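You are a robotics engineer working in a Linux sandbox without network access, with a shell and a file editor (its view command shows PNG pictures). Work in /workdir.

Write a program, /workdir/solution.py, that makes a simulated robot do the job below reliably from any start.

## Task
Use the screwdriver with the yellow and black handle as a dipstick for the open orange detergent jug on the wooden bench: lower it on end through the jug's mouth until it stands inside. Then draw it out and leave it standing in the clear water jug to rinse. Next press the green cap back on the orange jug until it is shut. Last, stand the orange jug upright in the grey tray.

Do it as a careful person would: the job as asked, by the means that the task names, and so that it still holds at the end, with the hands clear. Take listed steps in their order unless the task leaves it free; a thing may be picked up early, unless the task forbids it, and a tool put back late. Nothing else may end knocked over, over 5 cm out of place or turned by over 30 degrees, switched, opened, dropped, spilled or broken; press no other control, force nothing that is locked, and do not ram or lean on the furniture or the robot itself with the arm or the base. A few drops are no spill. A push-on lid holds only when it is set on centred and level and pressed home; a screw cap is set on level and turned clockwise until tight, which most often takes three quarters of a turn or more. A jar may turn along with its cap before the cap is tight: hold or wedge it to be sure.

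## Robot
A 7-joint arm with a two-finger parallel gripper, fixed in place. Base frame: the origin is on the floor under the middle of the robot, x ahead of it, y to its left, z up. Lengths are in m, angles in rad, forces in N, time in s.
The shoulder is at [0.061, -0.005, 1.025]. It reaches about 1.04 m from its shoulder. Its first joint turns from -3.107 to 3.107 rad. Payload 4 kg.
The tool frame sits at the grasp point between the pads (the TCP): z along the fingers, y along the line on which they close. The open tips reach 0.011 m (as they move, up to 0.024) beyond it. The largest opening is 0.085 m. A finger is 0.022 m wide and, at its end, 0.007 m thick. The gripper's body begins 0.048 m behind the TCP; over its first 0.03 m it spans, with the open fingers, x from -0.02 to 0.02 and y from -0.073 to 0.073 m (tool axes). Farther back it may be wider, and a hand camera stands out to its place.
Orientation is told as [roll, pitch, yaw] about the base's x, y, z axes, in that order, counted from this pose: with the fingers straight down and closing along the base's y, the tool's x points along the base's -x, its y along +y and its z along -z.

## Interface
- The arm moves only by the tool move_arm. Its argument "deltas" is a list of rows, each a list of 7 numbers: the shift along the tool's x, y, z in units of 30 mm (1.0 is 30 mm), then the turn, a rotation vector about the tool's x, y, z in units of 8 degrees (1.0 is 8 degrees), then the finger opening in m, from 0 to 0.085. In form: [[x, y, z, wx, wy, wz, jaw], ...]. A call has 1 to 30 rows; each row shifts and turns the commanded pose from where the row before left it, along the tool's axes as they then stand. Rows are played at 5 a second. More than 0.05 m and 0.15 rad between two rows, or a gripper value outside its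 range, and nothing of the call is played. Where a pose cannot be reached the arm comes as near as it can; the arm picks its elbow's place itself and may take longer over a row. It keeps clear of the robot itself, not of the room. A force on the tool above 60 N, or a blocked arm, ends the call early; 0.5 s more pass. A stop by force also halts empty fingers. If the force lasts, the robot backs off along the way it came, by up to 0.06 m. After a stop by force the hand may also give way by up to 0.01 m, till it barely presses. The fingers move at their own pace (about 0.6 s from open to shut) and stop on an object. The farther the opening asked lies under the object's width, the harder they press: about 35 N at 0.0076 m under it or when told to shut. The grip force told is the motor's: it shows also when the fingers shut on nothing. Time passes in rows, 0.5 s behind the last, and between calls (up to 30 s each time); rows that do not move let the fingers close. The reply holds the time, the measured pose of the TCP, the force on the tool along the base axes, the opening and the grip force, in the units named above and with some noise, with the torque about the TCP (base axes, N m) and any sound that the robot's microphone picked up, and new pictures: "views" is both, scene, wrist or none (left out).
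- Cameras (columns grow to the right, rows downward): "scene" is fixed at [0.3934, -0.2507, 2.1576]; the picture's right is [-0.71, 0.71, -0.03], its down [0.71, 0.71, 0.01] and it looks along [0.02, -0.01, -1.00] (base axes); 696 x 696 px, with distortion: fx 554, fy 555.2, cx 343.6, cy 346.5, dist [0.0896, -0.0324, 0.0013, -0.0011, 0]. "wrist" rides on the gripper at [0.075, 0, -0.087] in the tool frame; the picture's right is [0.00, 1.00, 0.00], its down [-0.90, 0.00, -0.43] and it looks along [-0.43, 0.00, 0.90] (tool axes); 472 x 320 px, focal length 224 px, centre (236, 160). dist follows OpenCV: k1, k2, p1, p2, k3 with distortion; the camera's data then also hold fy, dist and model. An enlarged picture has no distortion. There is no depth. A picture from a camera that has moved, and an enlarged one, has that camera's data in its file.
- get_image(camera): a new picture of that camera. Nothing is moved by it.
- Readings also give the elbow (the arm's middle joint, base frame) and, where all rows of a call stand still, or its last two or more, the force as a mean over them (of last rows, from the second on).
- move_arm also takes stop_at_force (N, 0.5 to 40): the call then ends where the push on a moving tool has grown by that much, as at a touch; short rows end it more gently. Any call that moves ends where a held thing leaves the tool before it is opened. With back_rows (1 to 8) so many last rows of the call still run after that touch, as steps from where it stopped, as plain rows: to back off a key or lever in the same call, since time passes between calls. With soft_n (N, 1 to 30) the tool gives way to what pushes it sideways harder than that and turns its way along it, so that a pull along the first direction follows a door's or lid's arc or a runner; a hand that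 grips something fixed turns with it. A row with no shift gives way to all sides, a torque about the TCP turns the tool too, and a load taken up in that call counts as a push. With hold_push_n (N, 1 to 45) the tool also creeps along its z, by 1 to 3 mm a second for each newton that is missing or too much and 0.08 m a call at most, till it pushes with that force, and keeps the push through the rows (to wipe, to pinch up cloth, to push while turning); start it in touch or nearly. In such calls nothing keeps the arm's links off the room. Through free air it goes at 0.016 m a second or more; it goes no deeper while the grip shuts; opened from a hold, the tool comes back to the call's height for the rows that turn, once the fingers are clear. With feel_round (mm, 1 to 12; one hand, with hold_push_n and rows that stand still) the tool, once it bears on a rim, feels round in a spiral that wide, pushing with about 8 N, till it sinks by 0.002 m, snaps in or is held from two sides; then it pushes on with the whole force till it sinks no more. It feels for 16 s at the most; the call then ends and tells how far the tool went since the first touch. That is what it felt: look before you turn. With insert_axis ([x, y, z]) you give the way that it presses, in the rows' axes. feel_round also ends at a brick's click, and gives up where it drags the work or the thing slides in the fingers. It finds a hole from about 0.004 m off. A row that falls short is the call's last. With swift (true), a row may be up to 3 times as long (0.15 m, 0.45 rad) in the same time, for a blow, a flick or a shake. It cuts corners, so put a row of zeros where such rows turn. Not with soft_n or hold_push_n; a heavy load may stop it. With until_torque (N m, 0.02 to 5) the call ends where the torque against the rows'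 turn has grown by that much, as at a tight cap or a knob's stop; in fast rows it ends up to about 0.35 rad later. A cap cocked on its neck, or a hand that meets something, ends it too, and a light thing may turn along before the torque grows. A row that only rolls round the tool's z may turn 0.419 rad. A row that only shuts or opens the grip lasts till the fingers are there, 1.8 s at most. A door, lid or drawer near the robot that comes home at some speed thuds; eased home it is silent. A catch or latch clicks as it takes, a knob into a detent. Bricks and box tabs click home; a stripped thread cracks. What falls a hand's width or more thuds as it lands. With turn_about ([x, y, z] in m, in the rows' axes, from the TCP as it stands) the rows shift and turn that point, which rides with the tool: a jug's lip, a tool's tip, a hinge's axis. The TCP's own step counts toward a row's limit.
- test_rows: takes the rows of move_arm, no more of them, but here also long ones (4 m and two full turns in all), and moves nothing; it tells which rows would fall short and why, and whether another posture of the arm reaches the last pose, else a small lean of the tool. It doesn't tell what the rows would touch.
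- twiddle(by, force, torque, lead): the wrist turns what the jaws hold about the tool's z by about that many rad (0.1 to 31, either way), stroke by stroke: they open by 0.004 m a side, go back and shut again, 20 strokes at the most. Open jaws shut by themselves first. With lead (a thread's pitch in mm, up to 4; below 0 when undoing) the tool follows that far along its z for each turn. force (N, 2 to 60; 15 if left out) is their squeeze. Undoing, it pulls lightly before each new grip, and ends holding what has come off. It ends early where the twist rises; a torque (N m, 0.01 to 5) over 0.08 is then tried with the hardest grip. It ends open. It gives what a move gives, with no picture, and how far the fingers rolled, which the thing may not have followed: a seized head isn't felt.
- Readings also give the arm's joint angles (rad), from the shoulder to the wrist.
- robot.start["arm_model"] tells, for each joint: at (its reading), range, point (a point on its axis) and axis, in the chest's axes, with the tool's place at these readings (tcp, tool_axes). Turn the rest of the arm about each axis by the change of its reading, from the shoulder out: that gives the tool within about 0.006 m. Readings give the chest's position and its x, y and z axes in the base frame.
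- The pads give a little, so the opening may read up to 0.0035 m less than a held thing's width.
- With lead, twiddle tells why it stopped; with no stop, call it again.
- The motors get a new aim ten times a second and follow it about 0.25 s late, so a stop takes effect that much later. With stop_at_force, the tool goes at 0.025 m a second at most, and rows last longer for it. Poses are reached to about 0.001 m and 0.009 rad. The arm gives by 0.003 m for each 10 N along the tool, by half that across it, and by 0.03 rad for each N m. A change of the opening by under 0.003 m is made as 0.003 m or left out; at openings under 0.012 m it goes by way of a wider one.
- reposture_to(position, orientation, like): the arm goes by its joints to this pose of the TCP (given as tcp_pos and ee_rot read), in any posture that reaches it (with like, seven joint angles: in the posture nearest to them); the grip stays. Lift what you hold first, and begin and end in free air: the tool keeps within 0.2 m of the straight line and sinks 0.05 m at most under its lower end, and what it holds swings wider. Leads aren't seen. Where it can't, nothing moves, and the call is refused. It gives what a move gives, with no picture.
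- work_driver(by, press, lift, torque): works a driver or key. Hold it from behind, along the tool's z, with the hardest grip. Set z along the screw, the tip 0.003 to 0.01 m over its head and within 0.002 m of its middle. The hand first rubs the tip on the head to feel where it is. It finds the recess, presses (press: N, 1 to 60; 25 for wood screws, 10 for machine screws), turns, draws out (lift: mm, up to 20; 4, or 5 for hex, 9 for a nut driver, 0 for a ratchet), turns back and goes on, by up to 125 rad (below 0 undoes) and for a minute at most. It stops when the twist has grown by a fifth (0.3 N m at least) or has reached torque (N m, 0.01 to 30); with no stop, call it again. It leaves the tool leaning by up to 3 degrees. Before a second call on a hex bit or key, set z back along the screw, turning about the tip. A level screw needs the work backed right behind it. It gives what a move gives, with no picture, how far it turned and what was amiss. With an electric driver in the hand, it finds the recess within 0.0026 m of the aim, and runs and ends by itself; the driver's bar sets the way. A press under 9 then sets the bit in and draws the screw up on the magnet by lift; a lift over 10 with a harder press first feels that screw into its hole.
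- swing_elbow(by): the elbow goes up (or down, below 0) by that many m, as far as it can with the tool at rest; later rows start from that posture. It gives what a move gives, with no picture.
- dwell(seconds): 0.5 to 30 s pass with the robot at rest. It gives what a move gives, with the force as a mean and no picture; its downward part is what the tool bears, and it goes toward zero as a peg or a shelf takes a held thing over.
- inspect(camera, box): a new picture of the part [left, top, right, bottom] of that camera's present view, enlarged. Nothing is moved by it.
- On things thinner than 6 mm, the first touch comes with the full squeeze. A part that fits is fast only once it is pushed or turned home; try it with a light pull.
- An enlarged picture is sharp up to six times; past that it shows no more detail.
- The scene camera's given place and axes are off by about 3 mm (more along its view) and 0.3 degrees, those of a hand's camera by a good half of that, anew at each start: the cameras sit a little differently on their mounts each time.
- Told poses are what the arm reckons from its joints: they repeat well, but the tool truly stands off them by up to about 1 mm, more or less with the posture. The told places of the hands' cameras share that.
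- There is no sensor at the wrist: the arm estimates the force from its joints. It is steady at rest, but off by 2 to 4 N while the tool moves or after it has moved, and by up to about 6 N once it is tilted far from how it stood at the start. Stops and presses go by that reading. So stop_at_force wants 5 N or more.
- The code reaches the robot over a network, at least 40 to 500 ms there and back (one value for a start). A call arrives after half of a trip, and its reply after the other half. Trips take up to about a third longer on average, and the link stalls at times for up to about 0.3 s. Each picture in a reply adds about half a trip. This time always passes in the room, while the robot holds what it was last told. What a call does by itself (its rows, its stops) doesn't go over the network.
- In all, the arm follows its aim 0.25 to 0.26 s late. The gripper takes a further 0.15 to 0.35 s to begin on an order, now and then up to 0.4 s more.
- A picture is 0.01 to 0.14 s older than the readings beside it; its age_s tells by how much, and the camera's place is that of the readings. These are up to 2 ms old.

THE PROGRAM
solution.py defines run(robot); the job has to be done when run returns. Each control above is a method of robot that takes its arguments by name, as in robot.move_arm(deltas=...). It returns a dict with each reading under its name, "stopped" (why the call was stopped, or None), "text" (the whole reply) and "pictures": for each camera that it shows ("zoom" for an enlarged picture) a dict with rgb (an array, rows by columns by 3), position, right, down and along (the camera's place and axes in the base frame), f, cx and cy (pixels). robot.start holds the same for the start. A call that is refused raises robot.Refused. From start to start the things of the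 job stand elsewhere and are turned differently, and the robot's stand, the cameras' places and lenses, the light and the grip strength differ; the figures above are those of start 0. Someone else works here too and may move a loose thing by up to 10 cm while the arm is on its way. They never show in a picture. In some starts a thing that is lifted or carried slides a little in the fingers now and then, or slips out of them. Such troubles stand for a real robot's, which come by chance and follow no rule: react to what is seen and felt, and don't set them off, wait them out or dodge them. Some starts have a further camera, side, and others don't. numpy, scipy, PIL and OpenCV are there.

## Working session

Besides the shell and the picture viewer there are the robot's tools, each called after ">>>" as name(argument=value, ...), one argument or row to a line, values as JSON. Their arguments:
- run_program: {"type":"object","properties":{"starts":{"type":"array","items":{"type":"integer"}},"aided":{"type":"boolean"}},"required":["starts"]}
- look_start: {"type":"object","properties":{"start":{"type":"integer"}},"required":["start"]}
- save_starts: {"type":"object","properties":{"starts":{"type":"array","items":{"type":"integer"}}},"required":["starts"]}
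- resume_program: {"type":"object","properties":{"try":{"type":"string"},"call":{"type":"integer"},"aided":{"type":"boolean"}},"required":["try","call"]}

Start 0 reads:
time_s: 0.0
tcp_pos: [0.3669, -0.0841, 1.2361]
ee_rot: [-0.002, 0.0, 0.0]
ft_force: [0.0, 0.0, 0.0]
moment: [0.0, 0.0, 0.0]
grip_width: 0.0852
grasp_force: 0.1
joint angles: [0.204, 0.038, 0.51, 1.211, -0.019, 1.895, -2.841]
elbow: [0.08, -0.0021, 1.4449]
chest position: [-0.0, -0.0001, 1.0249]
chest axes: [[1.0, 0.0, 0.0], [0.0, 1.0, 0.0], [0.0, 0.0, 1.0]]
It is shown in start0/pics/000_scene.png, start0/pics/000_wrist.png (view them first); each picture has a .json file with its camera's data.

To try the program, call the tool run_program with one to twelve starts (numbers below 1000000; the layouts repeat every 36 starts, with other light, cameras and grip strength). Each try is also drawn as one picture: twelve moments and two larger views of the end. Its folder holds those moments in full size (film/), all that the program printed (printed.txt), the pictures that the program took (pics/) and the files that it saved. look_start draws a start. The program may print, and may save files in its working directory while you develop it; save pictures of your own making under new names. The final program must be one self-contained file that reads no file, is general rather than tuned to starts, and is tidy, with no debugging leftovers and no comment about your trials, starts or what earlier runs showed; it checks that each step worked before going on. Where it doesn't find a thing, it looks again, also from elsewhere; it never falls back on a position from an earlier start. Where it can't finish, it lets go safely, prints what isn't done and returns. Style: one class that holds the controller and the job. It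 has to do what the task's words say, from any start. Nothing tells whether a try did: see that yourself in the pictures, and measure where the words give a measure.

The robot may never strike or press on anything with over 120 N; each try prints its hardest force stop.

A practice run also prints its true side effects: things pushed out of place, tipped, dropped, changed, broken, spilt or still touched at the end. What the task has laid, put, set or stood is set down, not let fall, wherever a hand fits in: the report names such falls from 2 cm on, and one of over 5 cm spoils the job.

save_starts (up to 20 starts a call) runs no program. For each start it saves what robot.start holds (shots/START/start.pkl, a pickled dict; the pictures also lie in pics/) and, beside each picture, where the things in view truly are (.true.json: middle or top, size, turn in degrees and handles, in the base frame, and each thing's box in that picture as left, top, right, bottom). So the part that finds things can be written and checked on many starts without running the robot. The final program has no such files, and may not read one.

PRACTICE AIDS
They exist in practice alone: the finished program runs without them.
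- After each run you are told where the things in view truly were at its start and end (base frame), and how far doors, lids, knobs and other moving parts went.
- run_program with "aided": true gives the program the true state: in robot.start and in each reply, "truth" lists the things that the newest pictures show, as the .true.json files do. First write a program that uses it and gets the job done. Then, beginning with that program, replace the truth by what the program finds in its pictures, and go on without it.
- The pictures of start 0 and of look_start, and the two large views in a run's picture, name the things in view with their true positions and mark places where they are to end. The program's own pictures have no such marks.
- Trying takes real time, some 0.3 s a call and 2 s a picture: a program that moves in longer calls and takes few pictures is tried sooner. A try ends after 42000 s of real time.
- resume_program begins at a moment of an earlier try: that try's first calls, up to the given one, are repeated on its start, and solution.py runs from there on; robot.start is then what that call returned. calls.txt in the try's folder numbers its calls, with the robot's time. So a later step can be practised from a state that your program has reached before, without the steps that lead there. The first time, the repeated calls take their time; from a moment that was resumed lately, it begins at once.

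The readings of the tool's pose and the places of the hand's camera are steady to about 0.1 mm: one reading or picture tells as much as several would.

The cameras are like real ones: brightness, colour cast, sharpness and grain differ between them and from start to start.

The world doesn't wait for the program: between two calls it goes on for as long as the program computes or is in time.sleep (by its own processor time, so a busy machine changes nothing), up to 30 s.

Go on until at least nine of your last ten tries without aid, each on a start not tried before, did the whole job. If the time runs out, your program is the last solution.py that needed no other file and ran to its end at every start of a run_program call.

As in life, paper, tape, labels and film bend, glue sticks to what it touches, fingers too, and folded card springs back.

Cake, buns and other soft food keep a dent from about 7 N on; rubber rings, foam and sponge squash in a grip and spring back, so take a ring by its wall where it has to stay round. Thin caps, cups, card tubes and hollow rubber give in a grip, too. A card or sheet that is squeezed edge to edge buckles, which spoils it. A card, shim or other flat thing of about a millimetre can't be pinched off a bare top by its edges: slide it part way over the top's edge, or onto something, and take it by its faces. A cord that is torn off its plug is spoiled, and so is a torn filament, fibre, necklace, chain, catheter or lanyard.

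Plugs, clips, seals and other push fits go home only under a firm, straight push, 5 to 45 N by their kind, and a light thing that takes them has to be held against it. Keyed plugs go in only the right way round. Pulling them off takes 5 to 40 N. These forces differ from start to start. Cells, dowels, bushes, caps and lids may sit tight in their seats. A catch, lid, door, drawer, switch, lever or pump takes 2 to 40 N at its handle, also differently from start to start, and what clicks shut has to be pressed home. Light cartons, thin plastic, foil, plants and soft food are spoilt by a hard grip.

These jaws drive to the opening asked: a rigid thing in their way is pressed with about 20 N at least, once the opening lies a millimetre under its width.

```bash
cd /workdir; ls -laR . | head -50; cat start0/pics/*.json; nproc; free -g; python3 -c "import sys, numpy, scipy, cv2, PIL; print(sys.version, numpy.__version__, scipy.__version__, cv2.__version__)"
```

```text
.:
total 16
drwxr-xr-x  4 agent agent 4096 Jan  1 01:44 .
drwxr-xr-x 22 root  root  4096 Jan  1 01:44 ..
drwxr-xr-x  2 agent agent 4096 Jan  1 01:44 pics
drwxr-xr-x  3 agent agent 4096 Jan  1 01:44 start0

./pics:
total 8
drwxr-xr-x 2 agent agent 4096 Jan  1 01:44 .
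drwxr-xr-x 4 agent agent 4096 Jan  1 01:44 ..

./start0:
total 12
drwxr-xr-x 3 agent agent 4096 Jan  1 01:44 .
drwxr-xr-x 4 agent agent 4096 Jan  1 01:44 ..
drwxr-xr-x 2 agent agent 4096 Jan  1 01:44 pics

./start0/pics:
total 968
drwxr-xr-x 2 agent agent   4096 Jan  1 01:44 .
drwxr-xr-x 3 agent agent   4096 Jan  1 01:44 ..
-rw-r--r-- 1 agent agent    279 Jan  1  1970 000_scene.json
-rw-r--r-- 1 agent agent 697394 Jan  1  1970 000_scene.png
-rw-r--r-- 1 agent agent    196 Jan  1  1970 000_wrist.json
-rw-r--r-- 1 agent agent 270752 Jan  1  1970 000_wrist.png
{"position": [0.3934, -0.2507, 2.1576], "right": [-0.7069, 0.7069, -0.0251], "down": [0.7069, 0.7072, 0.0082], "along": [0.0236, -0.012, -0.9997], "f": 554.0, "cx": 343.6, "cy": 346.5, "fy": 555.2, "dist": [0.0896, -0.0324, 0.0013, -0.0011, 0], "model": "radial", "age_s": 0.104}{"position": [0.2907, -0.0846, 1.3233], "right": [0.0005, 1.0, -0.0002], "down": [0.9019, -0.0004, 0.432], "along": [0.432, -0.0003, -0.9019], "f": 224.5, "cx": 236.0, "cy": 160.0, "age_s": 0.026}2
               total        used        free      shared  buff/cache   available
Mem:               3           0           3           0           0           3
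Swap:              0           0           0
3.13.15 (main, Aug  5 2026, 12:25:43) [GCC 15.3.0] 2.3.5 1.16.1 4.12.0
```

View /workdir/start0/pics/000_scene.png

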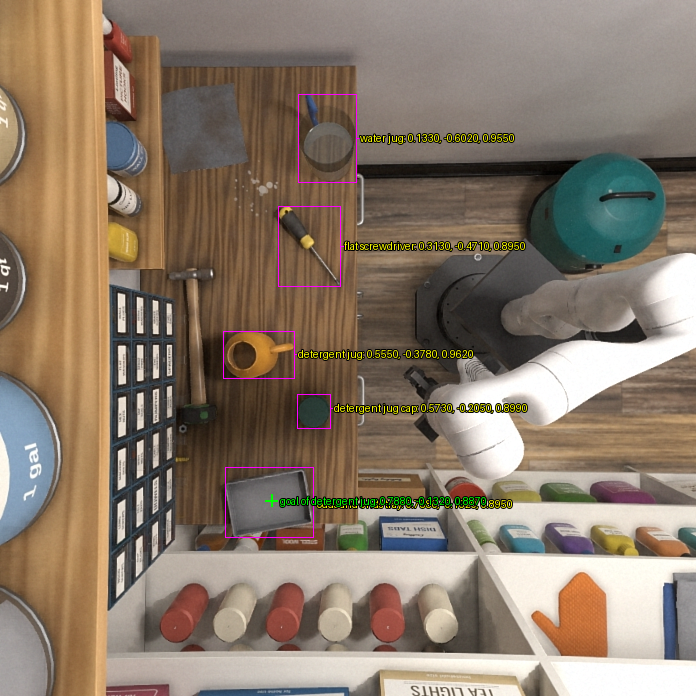

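View /workdir/start0/pics/000_wrist.png

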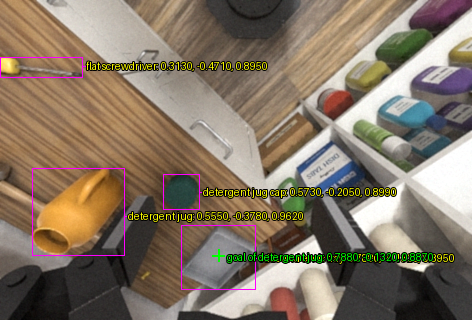

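>>> save_starts(
  starts=[0,1,2,3,4,5,6,7,8,9,10,11,12,13,14,15,16,17,18,19],
)

```text
shots/0: start.pkl, pics/000_scene.true.json, pics/000_wrist.true.json
shots/1: start.pkl, pics/000_scene.true.json, pics/000_wrist.true.json
shots/2: start.pkl, pics/000_scene.true.json, pics/000_wrist.true.json, pics/000_side.true.json
shots/3: start.pkl, pics/000_scene.true.json, pics/000_wrist.true.json
shots/4: start.pkl, pics/000_scene.true.json, pics/000_wrist.true.json, pics/000_side.true.json
shots/5: start.pkl, pics/000_scene.true.json, pics/000_wrist.true.json
shots/6: start.pkl, pics/000_scene.true.json, pics/000_wrist.true.json, pics/000_side.true.json
shots/7: start.pkl, pics/000_scene.true.json, pics/000_wrist.true.json, pics/000_side.true.json
shots/8: start.pkl, pics/000_scene.true.json, pics/000_wrist.true.json
shots/9: start.pkl, pics/000_scene.true.json, pics/000_wrist.true.json
shots/10: start.pkl, pics/000_scene.true.json, pics/000_wrist.true.json
shots/11: start.pkl, pics/000_scene.true.json, pics/000_wrist.true.json
shots/12: start.pkl, pics/000_scene.true.json, pics/000_wrist.true.json, pics/000_side.true.json
shots/13: start.pkl, pics/000_scene.true.json, pics/000_wrist.true.json, pics/000_side.true.json
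shots/14: start.pkl, pics/000_scene.true.json, pics/000_wrist.true.json, pics/000_side.true.json
shots/15: start.pkl, pics/000_scene.true.json, pics/000_wrist.true.json
shots/16: start.pkl, pics/000_scene.true.json, pics/000_wrist.true.json
shots/17: start.pkl, pics/000_scene.true.json, pics/000_wrist.true.json, pics/000_side.true.json
shots/18: start.pkl, pics/000_scene.true.json, pics/000_wrist.true.json
shots/19: start.pkl, pics/000_scene.true.json, pics/000_wrist.true.json, pics/000_side.true.json
```

```bash
cd /workdir; ls -R shots/2; cat shots/0/pics/000_scene.true.json; echo; python3 -c "
import pickle, numpy as np
s=pickle.load(open('shots/2/start.pkl','rb'))
for k,v in s.items():
    if k=='pictures':
        for c,p in v.items():
            print(c,{a:(b.shape if a=='rgb' else b) for a,b in p.items()})
    else: print(k,repr(v))
"
```

```text
shots/2:
pics
start.pkl

shots/2/pics:
000_scene.json
000_scene.png
000_scene.true.json
000_side.json
000_side.png
000_side.true.json
000_wrist.json
000_wrist.png
000_wrist.true.json
{"time_s": 0.0, "things": [{"name": "flat screwdriver", "centre": [0.313, -0.471, 0.895], "size": [0.214, 0.034, 0.031], "yaw": 82.0, "tilt": 0, "foot_top_z": [0.88, 0.911], "handles": [[0.305, -0.531, 0.895]], "box": [278, 206, 340, 286]}, {"name": "detergent jug", "centre": [0.555, -0.378, 0.962], "size": [0.144, 0.096, 0.165], "yaw": 146.0, "tilt": 0, "foot_top_z": [0.88, 1.045], "box": [223, 331, 294, 378]}, {"name": "water jug", "centre": [0.133, -0.602, 0.955], "size": [0.159, 0.113, 0.15], "yaw": -110.0, "tilt": 0, "foot_top_z": [0.88, 1.03], "box": [298, 94, 356, 182]}, {"name": "odds and ends tray", "centre": [0.788, -0.132, 0.895], "size": [0.18, 0.12, 0.03], "yaw": 145.0, "tilt": 0, "foot_top_z": [0.88, 0.91], "box": [225, 467,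 313, 537]}, {"name": "detergent jug cap", "centre": [0.573, -0.205, 0.899], "size": [0.073, 0.072, 0.038], "yaw": 135.0, "tilt": 0, "foot_top_z": [0.88, 0.918], "box": [297, 394, 330, 428]}]}
stopped None
text 'time_s: 0.0\ntcp_pos: [0.07, -0.3693, 1.236]\nee_rot: [0.0, 0.0, 0.002]\nft_force: [0.0, 0.0, 0.0]\nmoment: [0.0, 0.0, 0.0]\ngrip_width: 0.0852\ngrasp_force: 0.0\njoint angles: [-1.26, 0.175, 0.387, 1.061, -0.07, 1.918, -1.522]\nelbow: [0.0782, -0.0739, 1.4389]\nchest position: [-0.0, 0.0, 1.0247]\nchest axes: [[1.0, 0.0, 0.0], [0.0, 1.0, 0.0], [0.0, 0.0, 1.0]]'
time_s 0.0
tcp_pos [0.07, -0.3693, 1.236]
ee_rot [0.0, 0.0, 0.002]
ft_force [0.0, 0.0, 0.0]
moment [0.0, 0.0, 0.0]
grip_width 0.0852
grasp_force 0.0
joint angles [-1.26, 0.175, 0.387, 1.061, -0.07, 1.918, -1.522]
elbow [0.0782, -0.0739, 1.4389]
chest position [-0.0, 0.0, 1.0247]
chest axes [[1.0, 0.0, 0.0], [0.0, 1.0, 0.0], [0.0, 0.0, 1.0]]
scene {'position': array([ 0.3254, -0.3778,  2.1647]), 'right': array([ 0.634 , -0.7733,  0.    ]), 'down': array([-0.7722, -0.633 , -0.055 ]), 'along': array([ 0.0425,  0.0349, -0.9985]), 'f': 604.2, 'cx': 343.6, 'cy': 346.5, 'fy': 605.5, 'dist': array([ 0.0896, -0.0324,  0.0013, -0.0011,  0.    ]), 'model': 'radial', 'age_s': 0.053, 'rgb': (696, 696, 3)}
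wrist {'position': array([-0.0057, -0.3701,  1.3227]), 'right': array([-2.3e-03,  1.0e+00, -8.0e-04]), 'down': array([0.903 , 0.0025, 0.4297]), 'along': array([ 4.297e-01,  2.000e-04, -9.030e-01]), 'f': 224.5, 'cx': 236.0, 'cy': 160.0, 'age_s': 0.025, 'rgb': (320, 472, 3)}
side {'position': array([0.3996, 0.5076, 2.2011]), 'right': array([-0.9969, -0.0782,  0.    ]), 'down': array([-0.062 ,  0.7901, -0.6099]), 'along': array([ 0.0477, -0.608 , -0.7925]), 'f': 663.0, 'cx': 364.2, 'cy': 236.1, 'fy': 661.3, 'dist': array([ 0.0906, -0.0134, -0.0006,  0.0016,  0.    ]), 'model': 'radial', 'age_s': 0.077, 'rgb': (488, 736, 3)}
arm_model {'at': [-1.2596, 0.17436, 0.38746, 1.06133, -0.06912, 1.91759, -1.52105], 'range': [[-3.05433, 3.05433], [-2.19911, 2.19911], [-3.05433, 3.05433], [0.03491, 2.53073], [-3.05433, 3.05433], [-2.04204, 2.04204], [-3.05433, 3.05433]], 'point': [[0.06, 0.0, -0.1284], [0.0549, -0.0016, 0.0], [0.06, -0.0383, 0.2072], [0.0775, -0.0735, 0.414], [0.0746, -0.2698, 0.4844], [0.0701, -0.3693, 0.5205], [0.0702, -0.3693, 0.353]], 'axis': [[0.0, 0.0, 1.0], [0.952, 0.3062, 0.0], [-0.0531, 0.1652, -0.9848], [0.9953, -0.0707, -0.0656], [0.0443, 0.9393, -0.3401], [0.9989, -0.0474, -0.0007], [0.0007, 0.0002, 1.0]], 'slides': [False, False, False, False, False, False, False], 'tcp': [0.0701, -0.3694, 0.211], 'tool_axes': [[-1.0, -0.0023, 0.0007], [-0.0023, 1.0, -0.0002], [-0.0007, -0.0002, -1.0]]}
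```

>>> save_starts(
  starts=[20,21,22,23,24,25,26,27,28,29,30,31,32,33,34,35],
)

```text
shots/20: start.pkl, pics/000_scene.true.json, pics/000_wrist.true.json, pics/000_side.true.json
shots/21: start.pkl, pics/000_scene.true.json, pics/000_wrist.true.json, pics/000_side.true.json
shots/22: start.pkl, pics/000_scene.true.json, pics/000_wrist.true.json, pics/000_side.true.json
shots/23: start.pkl, pics/000_scene.true.json, pics/000_wrist.true.json
shots/24: start.pkl, pics/000_scene.true.json, pics/000_wrist.true.json, pics/000_side.true.json
shots/25: start.pkl, pics/000_scene.true.json, pics/000_wrist.true.json, pics/000_side.true.json
shots/26: start.pkl, pics/000_scene.true.json, pics/000_wrist.true.json, pics/000_side.true.json
shots/27: start.pkl, pics/000_scene.true.json, pics/000_wrist.true.json, pics/000_side.true.json
shots/28: start.pkl, pics/000_scene.true.json, pics/000_wrist.true.json, pics/000_side.true.json
shots/29: start.pkl, pics/000_scene.true.json, pics/000_wrist.true.json, pics/000_side.true.json
shots/30: start.pkl, pics/000_scene.true.json, pics/000_wrist.true.json, pics/000_side.true.json
shots/31: start.pkl, pics/000_scene.true.json, pics/000_wrist.true.json, pics/000_side.true.json
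shots/32: start.pkl, pics/000_scene.true.json, pics/000_wrist.true.json
shots/33: start.pkl, pics/000_scene.true.json, pics/000_wrist.true.json
shots/34: start.pkl, pics/000_scene.true.json, pics/000_wrist.true.json
shots/35: start.pkl, pics/000_scene.true.json, pics/000_wrist.true.json
```

```bash
cd /workdir; mkdir -p dev viz; cat > dev/tab.py <<'E'
import json,pickle,sys,numpy as np
for i in range(36):
    try: s=pickle.load(open(f'shots/{i}/start.pkl','rb'))
    except: continue
    t=json.load(open(f'shots/{i}/pics/000_scene.true.json'))['things']
    print(i,'tcp',s['tcp_pos'],'chest',s['chest position'],'cam',s['pictures']['scene']['position'], 'side' in s['pictures'])
    for o in sorted(t,key=lambda o:o['name']):
        print('    ',o['name'][:18].ljust(18),o['centre'],o['size'],o['yaw'],o['tilt'],o['foot_top_z'],o.get('handles',''), 'r=%.2f'%np.hypot(o['centre'][0]-.06,o['centre'][1]))
E
python3 dev/tab.py
```

```text
0 tcp [0.3669, -0.0841, 1.2361] chest [-0.0, -0.0001, 1.0249] cam [ 0.3934 -0.2507  2.1576] False
     detergent jug      [0.555, -0.378, 0.962] [0.144, 0.096, 0.165] 146.0 0 [0.88, 1.045]  r=0.62
     detergent jug cap  [0.573, -0.205, 0.899] [0.073, 0.072, 0.038] 135.0 0 [0.88, 0.918]  r=0.55
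     flat screwdriver   [0.313, -0.471, 0.895] [0.214, 0.034, 0.031] 82.0 0 [0.88, 0.911] [[0.305, -0.531, 0.895]] r=0.53
     odds and ends tray [0.788, -0.132, 0.895] [0.18, 0.12, 0.03] 145.0 0 [0.88, 0.91]  r=0.74
     water jug          [0.133, -0.602, 0.955] [0.159, 0.113, 0.15] -110.0 0 [0.88, 1.03]  r=0.61
1 tcp [0.0602, -0.3708, 1.2359] chest [-0.0001, -0.0001, 1.0248] cam [ 0.4415 -0.3993  2.1069] False
     detergent jug      [0.359, -0.505, 0.962] [0.144, 0.096, 0.165] 43.0 0 [0.88, 1.045]  r=0.59
     flat screwdriver   [0.168, -0.503, 0.895] [0.214, 0.034, 0.031] -116.0 0 [0.88, 0.911] [[0.195, -0.449, 0.895]] r=0.51
     odds and ends tray [0.545, -0.173, 0.895] [0.18, 0.12, 0.03] -91.0 0 [0.88, 0.91]  r=0.51
     water jug          [0.016, -0.717, 0.955] [0.159, 0.113, 0.15] 135.0 0 [0.88, 1.03]  r=0.72
2 tcp [0.07, -0.3693, 1.236] chest [-0.0, 0.0, 1.0247] cam [ 0.3254 -0.3778  2.1647] True
     detergent jug      [0.508, -0.344, 0.962] [0.144, 0.096, 0.165] -137.0 0 [0.88, 1.045]  r=0.56
     flat screwdriver   [0.377, -0.545, 0.895] [0.214, 0.034, 0.031] -90.0 0 [0.88, 0.911] [[0.377, -0.485, 0.895]] r=0.63
     odds and ends tray [0.757, -0.192, 0.895] [0.18, 0.12, 0.03] -82.0 0 [0.88, 0.91]  r=0.72
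     water jug          [0.149, -0.668, 0.955] [0.159, 0.113, 0.15] -106.0 0 [0.88, 1.03]  r=0.67
3 tcp [-0.0264, -0.3751, 1.2358] chest [0.0, -0.0001, 1.0248] cam [ 0.1636 -0.3028  2.1073] False
     detergent jug      [0.37, -0.57, 0.962] [0.144, 0.096, 0.165] -36.0 0 [0.88, 1.045]  r=0.65
     flat screwdriver   [0.228, -0.478, 0.895] [0.214, 0.034, 0.031] -149.0 0 [0.88, 0.911] [[0.279, -0.447, 0.895]] r=0.51
     odds and ends tray [0.654, -0.175, 0.895] [0.18, 0.12, 0.03] 49.0 0 [0.88, 0.91]  r=0.62
     water jug          [0.118, -0.706, 0.955] [0.159, 0.113, 0.15] -62.0 0 [0.88, 1.03]  r=0.71
4 tcp [0.2074, -0.3131, 1.2358] chest [0.0, -0.0, 1.0248] cam [0.5984 0.2568 2.2308] True
     detergent jug      [0.299, -0.435, 0.962] [0.144, 0.096, 0.165] 130.0 0 [0.88, 1.045]  r=0.50
     detergent jug cap  [0.445, -0.332, 0.899] [0.073, 0.072, 0.038] 135.0 0 [0.88, 0.918]  r=0.51
     flat screwdriver   [0.191, -0.573, 0.895] [0.214, 0.034, 0.031] -135.0 0 [0.88, 0.911] [[0.233, -0.53, 0.895]] r=0.59
     odds and ends tray [0.638, -0.297, 0.895] [0.18, 0.12, 0.03] 140.0 0 [0.88, 0.91]  r=0.65
     water jug          [0.049, -0.758, 0.955] [0.159, 0.113, 0.15] 160.0 0 [0.88, 1.03]  r=0.76
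5 tcp [0.0991, -0.3629, 1.2362] chest [0.0001, -0.0, 1.0248] cam [ 0.4498 -0.1776  2.1569] False
     detergent jug      [0.424, -0.443, 0.962] [0.144, 0.096, 0.165] -55.0 0 [0.88, 1.045]  r=0.57
     flat screwdriver   [0.267, -0.567, 0.895] [0.214, 0.034, 0.031] -135.0 0 [0.88, 0.911] [[0.31, -0.524, 0.895]] r=0.60
     odds and ends tray [0.774, -0.158, 0.895] [0.18, 0.12, 0.03] -32.0 0 [0.88, 0.91]  r=0.73
     water jug          [0.136, -0.726, 0.955] [0.159, 0.113, 0.15] -32.0 0 [0.88, 1.03]  r=0.73
6 tcp [0.322, -0.1944, 1.2357] chest [0.0, 0.0, 1.025] cam [ 0.8629 -0.1728  1.9073] True
     detergent jug      [0.362, -0.414, 0.962] [0.144, 0.096, 0.165] 39.0 0 [0.88, 1.045]  r=0.51
     detergent jug cap  [0.487, -0.361, 0.899] [0.073, 0.072, 0.038] 135.0 0 [0.88, 0.918]  r=0.56
     flat screwdriver   [0.279, -0.563, 0.895] [0.214, 0.034, 0.031] 141.0 0 [0.88, 0.911] [[0.326, -0.601, 0.895]] r=0.60
     odds and ends tray [0.627, -0.279, 0.895] [0.18, 0.12, 0.03] -4.0 0 [0.88, 0.91]  r=0.63
     water jug          [0.157, -0.684, 0.955] [0.159, 0.113, 0.15] 21.0 0 [0.88, 1.03]  r=0.69
7 tcp [0.1241, -0.3555, 1.2355] chest [0.0001, 0.0, 1.0246] cam [ 0.1972 -0.7136  2.0808] True
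     detergent jug      [0.424, -0.484, 0.962] [0.144, 0.096, 0.165] 110.0 0 [0.88, 1.045]  r=0.61
     flat screwdriver   [0.24, -0.595, 0.895] [0.214, 0.034, 0.031] -135.0 0 [0.88, 0.911] [[0.282, -0.552, 0.895]] r=0.62
     odds and ends tray [0.708, -0.357, 0.895] [0.18, 0.12, 0.03] -53.0 0 [0.88, 0.91]  r=0.74
     water jug          [0.132, -0.751, 0.955] [0.159, 0.113, 0.15] 143.0 0 [0.88, 1.03]  r=0.75
8 tcp [0.3199, -0.1991, 1.2356] chest [-0.0002, -0.0002, 1.0247] cam [ 0.2985 -0.3601  2.1636] False
     detergent jug      [0.442, -0.363, 0.962] [0.144, 0.096, 0.165] 124.0 0 [0.88, 1.045]  r=0.53
     detergent jug cap  [0.475, -0.235, 0.899] [0.073, 0.072, 0.038] 135.0 0 [0.88, 0.918]  r=0.48
     flat screwdriver   [0.281, -0.496, 0.895] [0.214, 0.034, 0.031] 169.0 0 [0.88, 0.911] [[0.341, -0.507, 0.895]] r=0.54
     odds and ends tray [0.781, -0.209, 0.895] [0.18, 0.12, 0.03] -12.0 0 [0.88, 0.91]  r=0.75
     water jug          [0.138, -0.656, 0.955] [0.159, 0.113, 0.15] -125.0 0 [0.88, 1.03]  r=0.66
9 tcp [0.2203, -0.3037, 1.2359] chest [0.0001, -0.0, 1.0248] cam [ 0.471  -0.2954  2.1742] False
     detergent jug      [0.394, -0.273, 0.962] [0.144, 0.096, 0.165] 97.0 0 [0.88, 1.045]  r=0.43
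     flat screwdriver   [0.257, -0.42, 0.895] [0.214, 0.034, 0.031] -19.0 0 [0.88, 0.911] [[0.2, -0.4, 0.895]] r=0.46
     odds and ends tray [0.762, -0.172, 0.895] [0.18, 0.12, 0.03] -146.0 0 [0.88, 0.91]  r=0.72
     water jug          [0.071, -0.59, 0.955] [0.159, 0.113, 0.15] 107.0 0 [0.88, 1.03]  r=0.59
10 tcp [0.0193, -0.3761, 1.2362] chest [-0.0, 0.0, 1.0247] cam [ 0.4515 -0.1973  2.1368] False
     detergent jug      [0.375, -0.466, 0.962] [0.144, 0.096, 0.165] -28.0 0 [0.88, 1.045]  r=0.56
     flat screwdriver   [0.185, -0.578, 0.895] [0.214, 0.034, 0.031] -135.0 0 [0.88, 0.911] [[0.228, -0.536, 0.895]] r=0.59
     odds and ends tray [0.712, -0.292, 0.895] [0.18, 0.12, 0.03] 76.0 0 [0.88, 0.91]  r=0.71
     water jug          [0.064, -0.74, 0.955] [0.159, 0.113, 0.15] 135.0 0 [0.88, 1.03]  r=0.74
11 tcp [-0.0521, -0.3722, 1.2357] chest [-0.0001, -0.0, 1.0248] cam [ 0.4752 -0.3118  2.1086] False
     detergent jug      [0.363, -0.488, 0.962] [0.144, 0.096, 0.165] 28.0 0 [0.88, 1.045]  r=0.57
     flat screwdriver   [0.182, -0.511, 0.895] [0.214, 0.034, 0.031] -135.0 0 [0.88, 0.911] [[0.225, -0.468, 0.895]] r=0.53
     odds and ends tray [0.631, -0.286, 0.895] [0.18, 0.12, 0.03] 53.0 0 [0.88, 0.91]  r=0.64
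     water jug          [0.035, -0.662, 0.955] [0.159, 0.113, 0.15] 38.0 0 [0.88, 1.03]  r=0.66
12 tcp [0.0757, -0.3683, 1.2357] chest [0.0, -0.0001, 1.0249] cam [-0.0555 -0.467   1.8313] True
     detergent jug      [0.463, -0.351, 0.962] [0.144, 0.096, 0.165] -114.0 0 [0.88, 1.045]  r=0.53
     flat screwdriver   [0.325, -0.51, 0.895] [0.214, 0.034, 0.031] -135.0 0 [0.88, 0.911] [[0.367, -0.467, 0.895]] r=0.57
     odds and ends tray [0.674, -0.141, 0.895] [0.18, 0.12, 0.03] 65.0 0 [0.88, 0.91]  r=0.63
     water jug          [0.396, -0.597, 0.955] [0.159, 0.113, 0.15] 134.0 0 [0.88, 1.03]  r=0.69
13 tcp [0.1198, -0.3563, 1.236] chest [-0.0002, 0.0, 1.0248] cam [ 0.7048 -0.2931  2.0801] True
     detergent jug      [0.452, -0.386, 0.962] [0.144, 0.096, 0.165] 139.0 0 [0.88, 1.045]  r=0.55
     flat screwdriver   [0.276, -0.513, 0.895] [0.214, 0.034, 0.031] 92.0 0 [0.88, 0.911] [[0.278, -0.574, 0.895]] r=0.56
     odds and ends tray [0.706, -0.211, 0.895] [0.18, 0.12, 0.03] -134.0 0 [0.88, 0.91]  r=0.68
     water jug          [0.074, -0.691, 0.955] [0.159, 0.113, 0.15] -93.0 0 [0.88, 1.03]  r=0.69
14 tcp [0.2751, -0.2566, 1.2362] chest [0.0001, 0.0, 1.0247] cam [0.4821 0.2671 1.8552] True
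     brass screw        [0.597, -0.515, 1.144] [0.032, 0.008, 0.01] -128.0 0 [1.139, 1.149]  r=0.74Traceback (most recent call last):
  File "/workdir/dev/tab.py", line 8, in <module>
    print('    ',o['name'][:18].ljust(18),o['centre'],o['size'],o['yaw'],o['tilt'],o['foot_top_z'],o.get('handles',''), 'r=%.2f'%np.hypot(o['centre'][0]-.06,o['centre'][1]))
                                                      ~^^^^^^^^
KeyError: 'size'
```

```bash
cd /workdir; cat > dev/tab.py <<'E'
import json,pickle,sys,glob,numpy as np
for i in range(14,36):
    s=pickle.load(open(f'shots/{i}/start.pkl','rb'))
    T={}
    for f in sorted(glob.glob(f'shots/{i}/pics/*.true.json')):
        for o in json.load(open(f))['things']:
            T.setdefault(o['name'],dict(o,cams=[]))['cams'].append(f.split('_')[-1][:2])
    print(i,'tcp',s['tcp_pos'],'cam',s['pictures']['scene']['position'], 'side' in s['pictures'])
    for n,o in sorted(T.items()):
        c=o.get('centre',o.get('top'))
        print('    ',o['name'][:18].ljust(18),c,o.get('yaw'),o.get('tilt'),o['cams'], 'r=%.2f'%np.hypot(c[0]-.06,c[1]) if c else o)
E
python3 dev/tab.py
cat > dev/mont.py <<'E'
import cv2,sys,numpy as np
for k in range(4):
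    ims=[]
    for i in range(k*9,k*9+9):
        im=cv2.imread(f'shots/{i}/pics/000_scene.png')
        h,w=im.shape[:2]
        s=600/max(h,w)
        im=cv2.resize(im,None,fx=s,fy=s,interpolation=cv2.INTER_AREA)
        c=np.zeros((600,600,3),np.uint8); c[:im.shape[0],:im.shape[1]]=im
        cv2.putText(c,str(i),(10,30),0,1,(0,255,255),2); ims.append(c)
    cv2.imwrite(f'viz/m{k}.jpg',np.vstack([np.hstack(ims[r*3:r*3+3]) for r in range(3)]))
E
python3 dev/mont.py
```

```text
14 tcp [0.2751, -0.2566, 1.2362] cam [0.4821 0.2671 1.8552] True
     brass screw        [0.597, -0.515, 1.144] -128.0 0 ['sc', 'si', 'wr'] r=0.74
     brass screws drawe [0.616, -0.533, 1.154] None None ['sc', 'si', 'wr'] r=0.77
     detergent jug      [0.454, -0.264, 0.962] 133.0 0 ['sc', 'si', 'wr'] r=0.47
     detergent jug cap  [0.537, -0.17, 0.899] 135.0 0 ['sc', 'si', 'wr'] r=0.51
     end cap            [0.595, -0.516, 1.079] -141.0 0 ['sc', 'si', 'wr'] r=0.74
     eye screw          [0.654, -0.457, 1.141] -144.0 0 ['sc', 'si', 'wr'] r=0.75
     flat screwdriver   [0.272, -0.37, 0.895] 52.0 0 ['sc', 'si', 'wr'] r=0.43
     flat washer        [0.651, -0.461, 1.28] -144.0 0 ['sc', 'si', 'wr'] r=0.75
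     hose washer        [0.598, -0.513, 1.211] -139.0 0 ['sc', 'si', 'wr'] r=0.74
     hose washers drawe [0.616, -0.533, 1.224] None None ['sc', 'si', 'wr'] r=0.77
     odds and ends tray [0.628, -0.078, 0.895] -46.0 0 ['sc', 'si', 'wr'] r=0.57
     wall plug          [0.596, -0.515, 1.284] -127.0 0 ['sc', 'si', 'wr'] r=0.74
     wall plugs drawer  [0.616, -0.533, 1.294] None None ['sc', 'si', 'wr'] r=0.77
     water jug          [0.291, -0.576, 0.955] -58.0 0 ['sc', 'si', 'wr'] r=0.62
15 tcp [0.0739, -0.3694, 1.2363] cam [ 0.4945 -0.1934  2.1314] False
     detergent jug      [0.53, -0.378, 0.962] -39.0 0 ['sc', 'wr'] r=0.60
     flat screwdriver   [0.353, -0.521, 0.895] -32.0 0 ['sc', 'wr'] r=0.60
     odds and ends tray [0.762, -0.126, 0.895] 103.0 0 ['sc', 'wr'] r=0.71
     water jug          [0.211, -0.641, 0.955] 143.0 0 ['sc', 'wr'] r=0.66
16 tcp [0.1089, -0.3599, 1.2357] cam [ 0.1604 -0.3695  2.1749] False
     detergent jug      [0.344, -0.39, 0.962] 52.0 0 ['sc', 'wr'] r=0.48
     flat screwdriver   [0.255, -0.491, 0.895] -58.0 0 ['sc', 'wr'] r=0.53
     odds and ends tray [0.714, -0.069, 0.895] -48.0 0 ['sc', 'wr'] r=0.66
     water jug          [0.08, -0.729, 0.955] -29.0 0 ['sc', 'wr'] r=0.73
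17 tcp [0.3421, -0.1565, 1.236] cam [0.2746 0.5243 2.2342] True
     detergent jug      [0.546, -0.334, 0.962] 128.0 0 ['sc', 'si', 'wr'] r=0.59
     detergent jug cap  [0.575, -0.203, 0.899] 135.0 0 ['sc', 'si', 'wr'] r=0.55
     flat screwdriver   [0.32, -0.42, 0.895] -104.0 0 ['sc', 'si', 'wr'] r=0.49
     odds and ends tray [0.769, -0.117, 0.895] -110.0 0 ['sc', 'si', 'wr'] r=0.72
     water jug          [0.141, -0.594, 0.955] 135.0 0 ['sc', 'si', 'wr'] r=0.60
18 tcp [0.175, -0.3328, 1.2359] cam [ 0.4359 -0.4587  2.1135] False
     detergent jug      [0.382, -0.494, 0.962] 128.0 0 ['sc', 'wr'] r=0.59
     detergent jug cap  [0.439, -0.268, 0.899] 135.0 0 ['sc', 'wr'] r=0.46
     flat screwdriver   [0.265, -0.368, 0.895] 41.0 0 ['sc', 'wr'] r=0.42
     odds and ends tray [0.637, -0.043, 0.895] -137.0 0 ['sc', 'wr'] r=0.58
     water jug          [0.043, -0.616, 0.955] 133.0 0 ['sc', 'wr'] r=0.62
19 tcp [0.3388, -0.1634, 1.2361] cam [ 0.033  -0.614   2.0939] True
     detergent jug      [0.366, -0.594, 0.962] 75.0 0 ['sc', 'si', 'wr'] r=0.67
     detergent jug cap  [0.519, -0.279, 0.899] 135.0 0 ['sc', 'si', 'wr'] r=0.54
     flat screwdriver   [0.315, -0.46, 0.895] 38.0 0 ['sc', 'si', 'wr'] r=0.53
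     odds and ends tray [0.792, -0.242, 0.895] -66.0 0 ['sc', 'si', 'wr'] r=0.77
     water jug          [0.149, -0.713, 0.955] -75.0 0 ['sc', 'si', 'wr'] r=0.72
20 tcp [0.0874, -0.366, 1.2366] cam [ 0.914  -0.0567  1.9332] True
     detergent jug      [0.325, -0.478, 0.962] -47.0 0 ['sc', 'si', 'wr'] r=0.55
     flat screwdriver   [0.228, -0.412, 0.895] -135.0 0 ['sc', 'si', 'wr'] r=0.44
     odds and ends tray [0.665, -0.035, 0.895] -57.0 0 ['sc', 'si', 'wr'] r=0.61
     water jug          [0.062, -0.597, 0.955] 51.0 0 ['sc', 'si', 'wr'] r=0.60
21 tcp [0.3762, -0.0189, 1.236] cam [0.4286 0.2195 1.9524] True
     detergent jug      [0.526, -0.465, 0.962] 127.0 0 ['sc', 'si', 'wr'] r=0.66
     flat screwdriver   [0.405, -0.568, 0.895] -65.0 0 ['sc', 'si', 'wr'] r=0.66
     odds and ends tray [0.748, -0.252, 0.895] -64.0 0 ['sc', 'si', 'wr'] r=0.73
     tea lights box     [0.722, 0.195, 1.36] -46.0 0 ['sc', 'si', 'wr'] r=0.69
     water jug          [0.162, -0.711, 0.955] -166.0 0 ['sc', 'si', 'wr'] r=0.72
22 tcp [0.1557, -0.3425, 1.2357] cam [ 0.6835 -0.2069  2.1086] True
     detergent jug      [0.589, -0.391, 0.962] -132.0 0 ['sc', 'si', 'wr'] r=0.66
     flat screwdriver   [0.342, -0.534, 0.895] -81.0 0 ['sc', 'si', 'wr'] r=0.60
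     odds and ends tray [0.769, -0.179, 0.895] -76.0 0 ['sc', 'si', 'wr'] r=0.73
     water jug          [0.161, -0.666, 0.955] 162.0 0 ['sc', 'si', 'wr'] r=0.67
23 tcp [0.3715, -0.057, 1.2362] cam [ 0.1876 -0.4407  2.1039] False
     detergent jug      [0.555, -0.419, 0.962] 44.0 0 ['sc', 'wr'] r=0.65
     detergent jug cap  [0.544, -0.234, 0.899] 135.0 0 ['sc', 'wr'] r=0.54
     flat screwdriver   [0.312, -0.477, 0.895] -172.0 0 ['sc', 'wr'] r=0.54
     odds and ends tray [0.689, -0.105, 0.895] 74.0 0 ['sc', 'wr'] r=0.64
     tea lights box     [0.686, 0.23, 1.36] -46.0 0 ['sc', 'wr'] r=0.67
     water jug          [0.127, -0.616, 0.955] 57.0 0 ['sc', 'wr'] r=0.62
24 tcp [0.3523, -0.1329, 1.2357] cam [ 0.3021 -0.1043  2.0902] True
     detergent jug      [0.512, -0.489, 0.962] -41.0 0 ['sc', 'si', 'wr'] r=0.67
     detergent jug cap  [0.514, -0.334, 0.899] 135.0 0 ['sc', 'si', 'wr'] r=0.56
     flat screwdriver   [0.313, -0.529, 0.895] -180.0 0 ['sc', 'si', 'wr'] r=0.59
     odds and ends tray [0.712, -0.264, 0.895] -155.0 0 ['sc', 'si', 'wr'] r=0.70
     water jug          [0.098, -0.728, 0.955] 128.0 0 ['sc', 'si', 'wr'] r=0.73
25 tcp [0.3577, -0.117, 1.2362] cam [ 0.6621 -0.3937  2.0981] True
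     detergent jug      [0.446, -0.374, 0.962] 35.0 0 ['sc', 'si', 'wr'] r=0.54
     detergent jug cap  [0.567, -0.281, 0.899] 135.0 0 ['sc', 'si', 'wr'] r=0.58
     flat screwdriver   [0.489, -0.484, 0.895] -144.0 0 ['sc', 'si', 'wr'] r=0.65
     odds and ends tray [0.708, -0.139, 0.895] -80.0 0 ['sc', 'si', 'wr'] r=0.66
     water jug          [0.152, -0.663, 0.955] -56.0 0 ['sc', 'si', 'wr'] r=0.67
26 tcp [0.1924, -0.3227, 1.2359] cam [0.29   0.4429 1.6429] True
     detergent jug      [0.364, -0.303, 0.962] 175.0 0 ['sc', 'si', 'wr'] r=0.43
     flat screwdriver   [0.322, -0.516, 0.895] -77.0 0 ['sc', 'si', 'wr'] r=0.58
     hose washer        [0.598, -0.513, 1.211] -139.0 0 ['sc', 'si', 'wr'] r=0.74
     odds and ends tray [0.618, -0.27, 0.895] 46.0 0 ['sc', 'si', 'wr'] r=0.62
     wall plug          [0.596, -0.515, 1.284] -127.0 0 ['sc', 'si', 'wr'] r=0.74
     water jug          [0.11, -0.582, 0.955] 93.0 0 ['sc', 'si', 'wr'] r=0.58
27 tcp [0.1642, -0.3379, 1.2357] cam [ 0.7495 -0.1244  2.0654] True
     detergent jug      [0.522, -0.441, 0.962] -135.0 0 ['sc', 'si', 'wr'] r=0.64
     detergent jug cap  [0.46, -0.317, 0.899] 135.0 0 ['sc', 'si', 'wr'] r=0.51
     flat screwdriver   [0.332, -0.568, 0.895] 140.0 0 ['sc', 'si', 'wr'] r=0.63
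     odds and ends tray [0.742, -0.15, 0.895] -88.0 0 ['sc', 'si', 'wr'] r=0.70
     water jug          [0.155, -0.679, 0.955] 124.0 0 ['sc', 'si', 'wr'] r=0.69
28 tcp [0.3281, -0.184, 1.2362] cam [ 0.1195 -0.4606  2.1343] True
     detergent jug      [0.512, -0.434, 0.962] 25.0 0 ['sc', 'si', 'wr'] r=0.63
     detergent jug cap  [0.457, -0.321, 0.899] 135.0 0 ['sc', 'si', 'wr'] r=0.51
     flat screwdriver   [0.202, -0.561, 0.895] -135.0 0 ['sc', 'si', 'wr'] r=0.58
     odds and ends tray [0.69, -0.089, 0.895] 96.0 0 ['sc', 'si', 'wr'] r=0.64
     water jug          [0.063, -0.697, 0.955] 140.0 0 ['sc', 'si', 'wr'] r=0.70
29 tcp [0.1633, -0.3392, 1.2359] cam [0.2637 0.5831 2.0976] True
     detergent jug      [0.485, -0.46, 0.962] -141.0 0 ['sc', 'si', 'wr'] r=0.63
     flat screwdriver   [0.424, -0.287, 0.895] -165.0 0 ['sc', 'si', 'wr'] r=0.46
     odds and ends tray [0.688, -0.077, 0.895] 132.0 0 ['sc', 'si', 'wr'] r=0.63
     water jug          [0.212, -0.655, 0.955] -130.0 0 ['sc', 'si', 'wr'] r=0.67
30 tcp [0.0868, -0.3662, 1.236] cam [ 0.8811 -0.2336  1.9261] True
     detergent jug      [0.381, -0.519, 0.962] -68.0 0 ['sc', 'si', 'wr'] r=0.61
     flat screwdriver   [0.211, -0.624, 0.895] -135.0 0 ['sc', 'si', 'wr'] r=0.64
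     odds and ends tray [0.619, -0.233, 0.895] -73.0 0 ['sc', 'si', 'wr'] r=0.61
     water jug          [0.066, -0.77, 0.955] 150.0 0 ['sc', 'si', 'wr'] r=0.77
31 tcp [0.1262, -0.3541, 1.236] cam [0.5078 0.2828 1.9002] True
     detergent jug      [0.447, -0.383, 0.962] -40.0 0 ['sc', 'si', 'wr'] r=0.54
     flat screwdriver   [0.316, -0.507, 0.895] -88.0 0 ['sc', 'si', 'wr'] r=0.57
     odds and ends tray [0.65, -0.115, 0.895] 105.0 0 ['sc', 'si', 'wr'] r=0.60
     water jug          [0.134, -0.673, 0.955] 163.0 0 ['sc', 'si', 'wr'] r=0.68
32 tcp [0.3371, -0.1667, 1.2365] cam [ 0.2165 -0.3286  2.1129] False
     detergent jug      [0.427, -0.514, 0.962] -127.0 0 ['sc', 'wr'] r=0.63
     detergent jug cap  [0.48, -0.298, 0.899] 135.0 0 ['sc', 'wr'] r=0.51
     flat screwdriver   [0.279, -0.468, 0.895] -116.0 0 ['sc', 'wr'] r=0.52
     odds and ends tray [0.745, -0.214, 0.895] -137.0 0 ['sc', 'wr'] r=0.72
     water jug          [0.144, -0.619, 0.955] -41.0 0 ['sc', 'wr'] r=0.62
33 tcp [0.3694, -0.0726, 1.2359] cam [ 0.0767 -0.3507  2.1162] False
     detergent jug      [0.351, -0.391, 0.962] -68.0 0 ['sc', 'wr'] r=0.49
     detergent jug cap  [0.445, -0.204, 0.899] 135.0 0 ['sc', 'wr'] r=0.44
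     flat screwdriver   [0.213, -0.472, 0.895] 122.0 0 ['sc', 'wr'] r=0.50
     odds and ends tray [0.629, -0.208, 0.895] -34.0 0 ['sc', 'wr'] r=0.61
     water jug          [0.032, -0.643, 0.955] 7.0 0 ['sc', 'wr'] r=0.64
34 tcp [0.3754, 0.0336, 1.2365] cam [ 0.4817 -0.2537  2.1053] False
     detergent jug      [0.441, -0.419, 0.962] 109.0 0 ['sc', 'wr'] r=0.57
     detergent jug cap  [0.511, -0.2, 0.899] 135.0 0 ['sc', 'wr'] r=0.49
     flat screwdriver   [0.308, -0.377, 0.895] 46.0 0 ['sc', 'wr'] r=0.45
     odds and ends tray [0.723, -0.154, 0.895] 51.0 0 ['sc', 'wr'] r=0.68
     water jug          [0.237, -0.622, 0.955] -52.0 0 ['sc', 'wr'] r=0.65
35 tcp [0.3768, 0.0059, 1.2362] cam [ 0.2892 -0.4956  2.1493] False
     detergent jug      [0.434, -0.485, 0.962] -104.0 0 ['sc', 'wr'] r=0.61
     detergent jug cap  [0.595, -0.183, 0.899] 135.0 0 ['sc', 'wr'] r=0.57
     flat screwdriver   [0.341, -0.371, 0.895] -114.0 0 ['sc', 'wr'] r=0.47
     odds and ends tray [0.707, -0.048, 0.895] 92.0 0 ['sc', 'wr'] r=0.65
     water jug          [0.138, -0.664, 0.955] -83.0 0 ['sc', 'wr'] r=0.67
```

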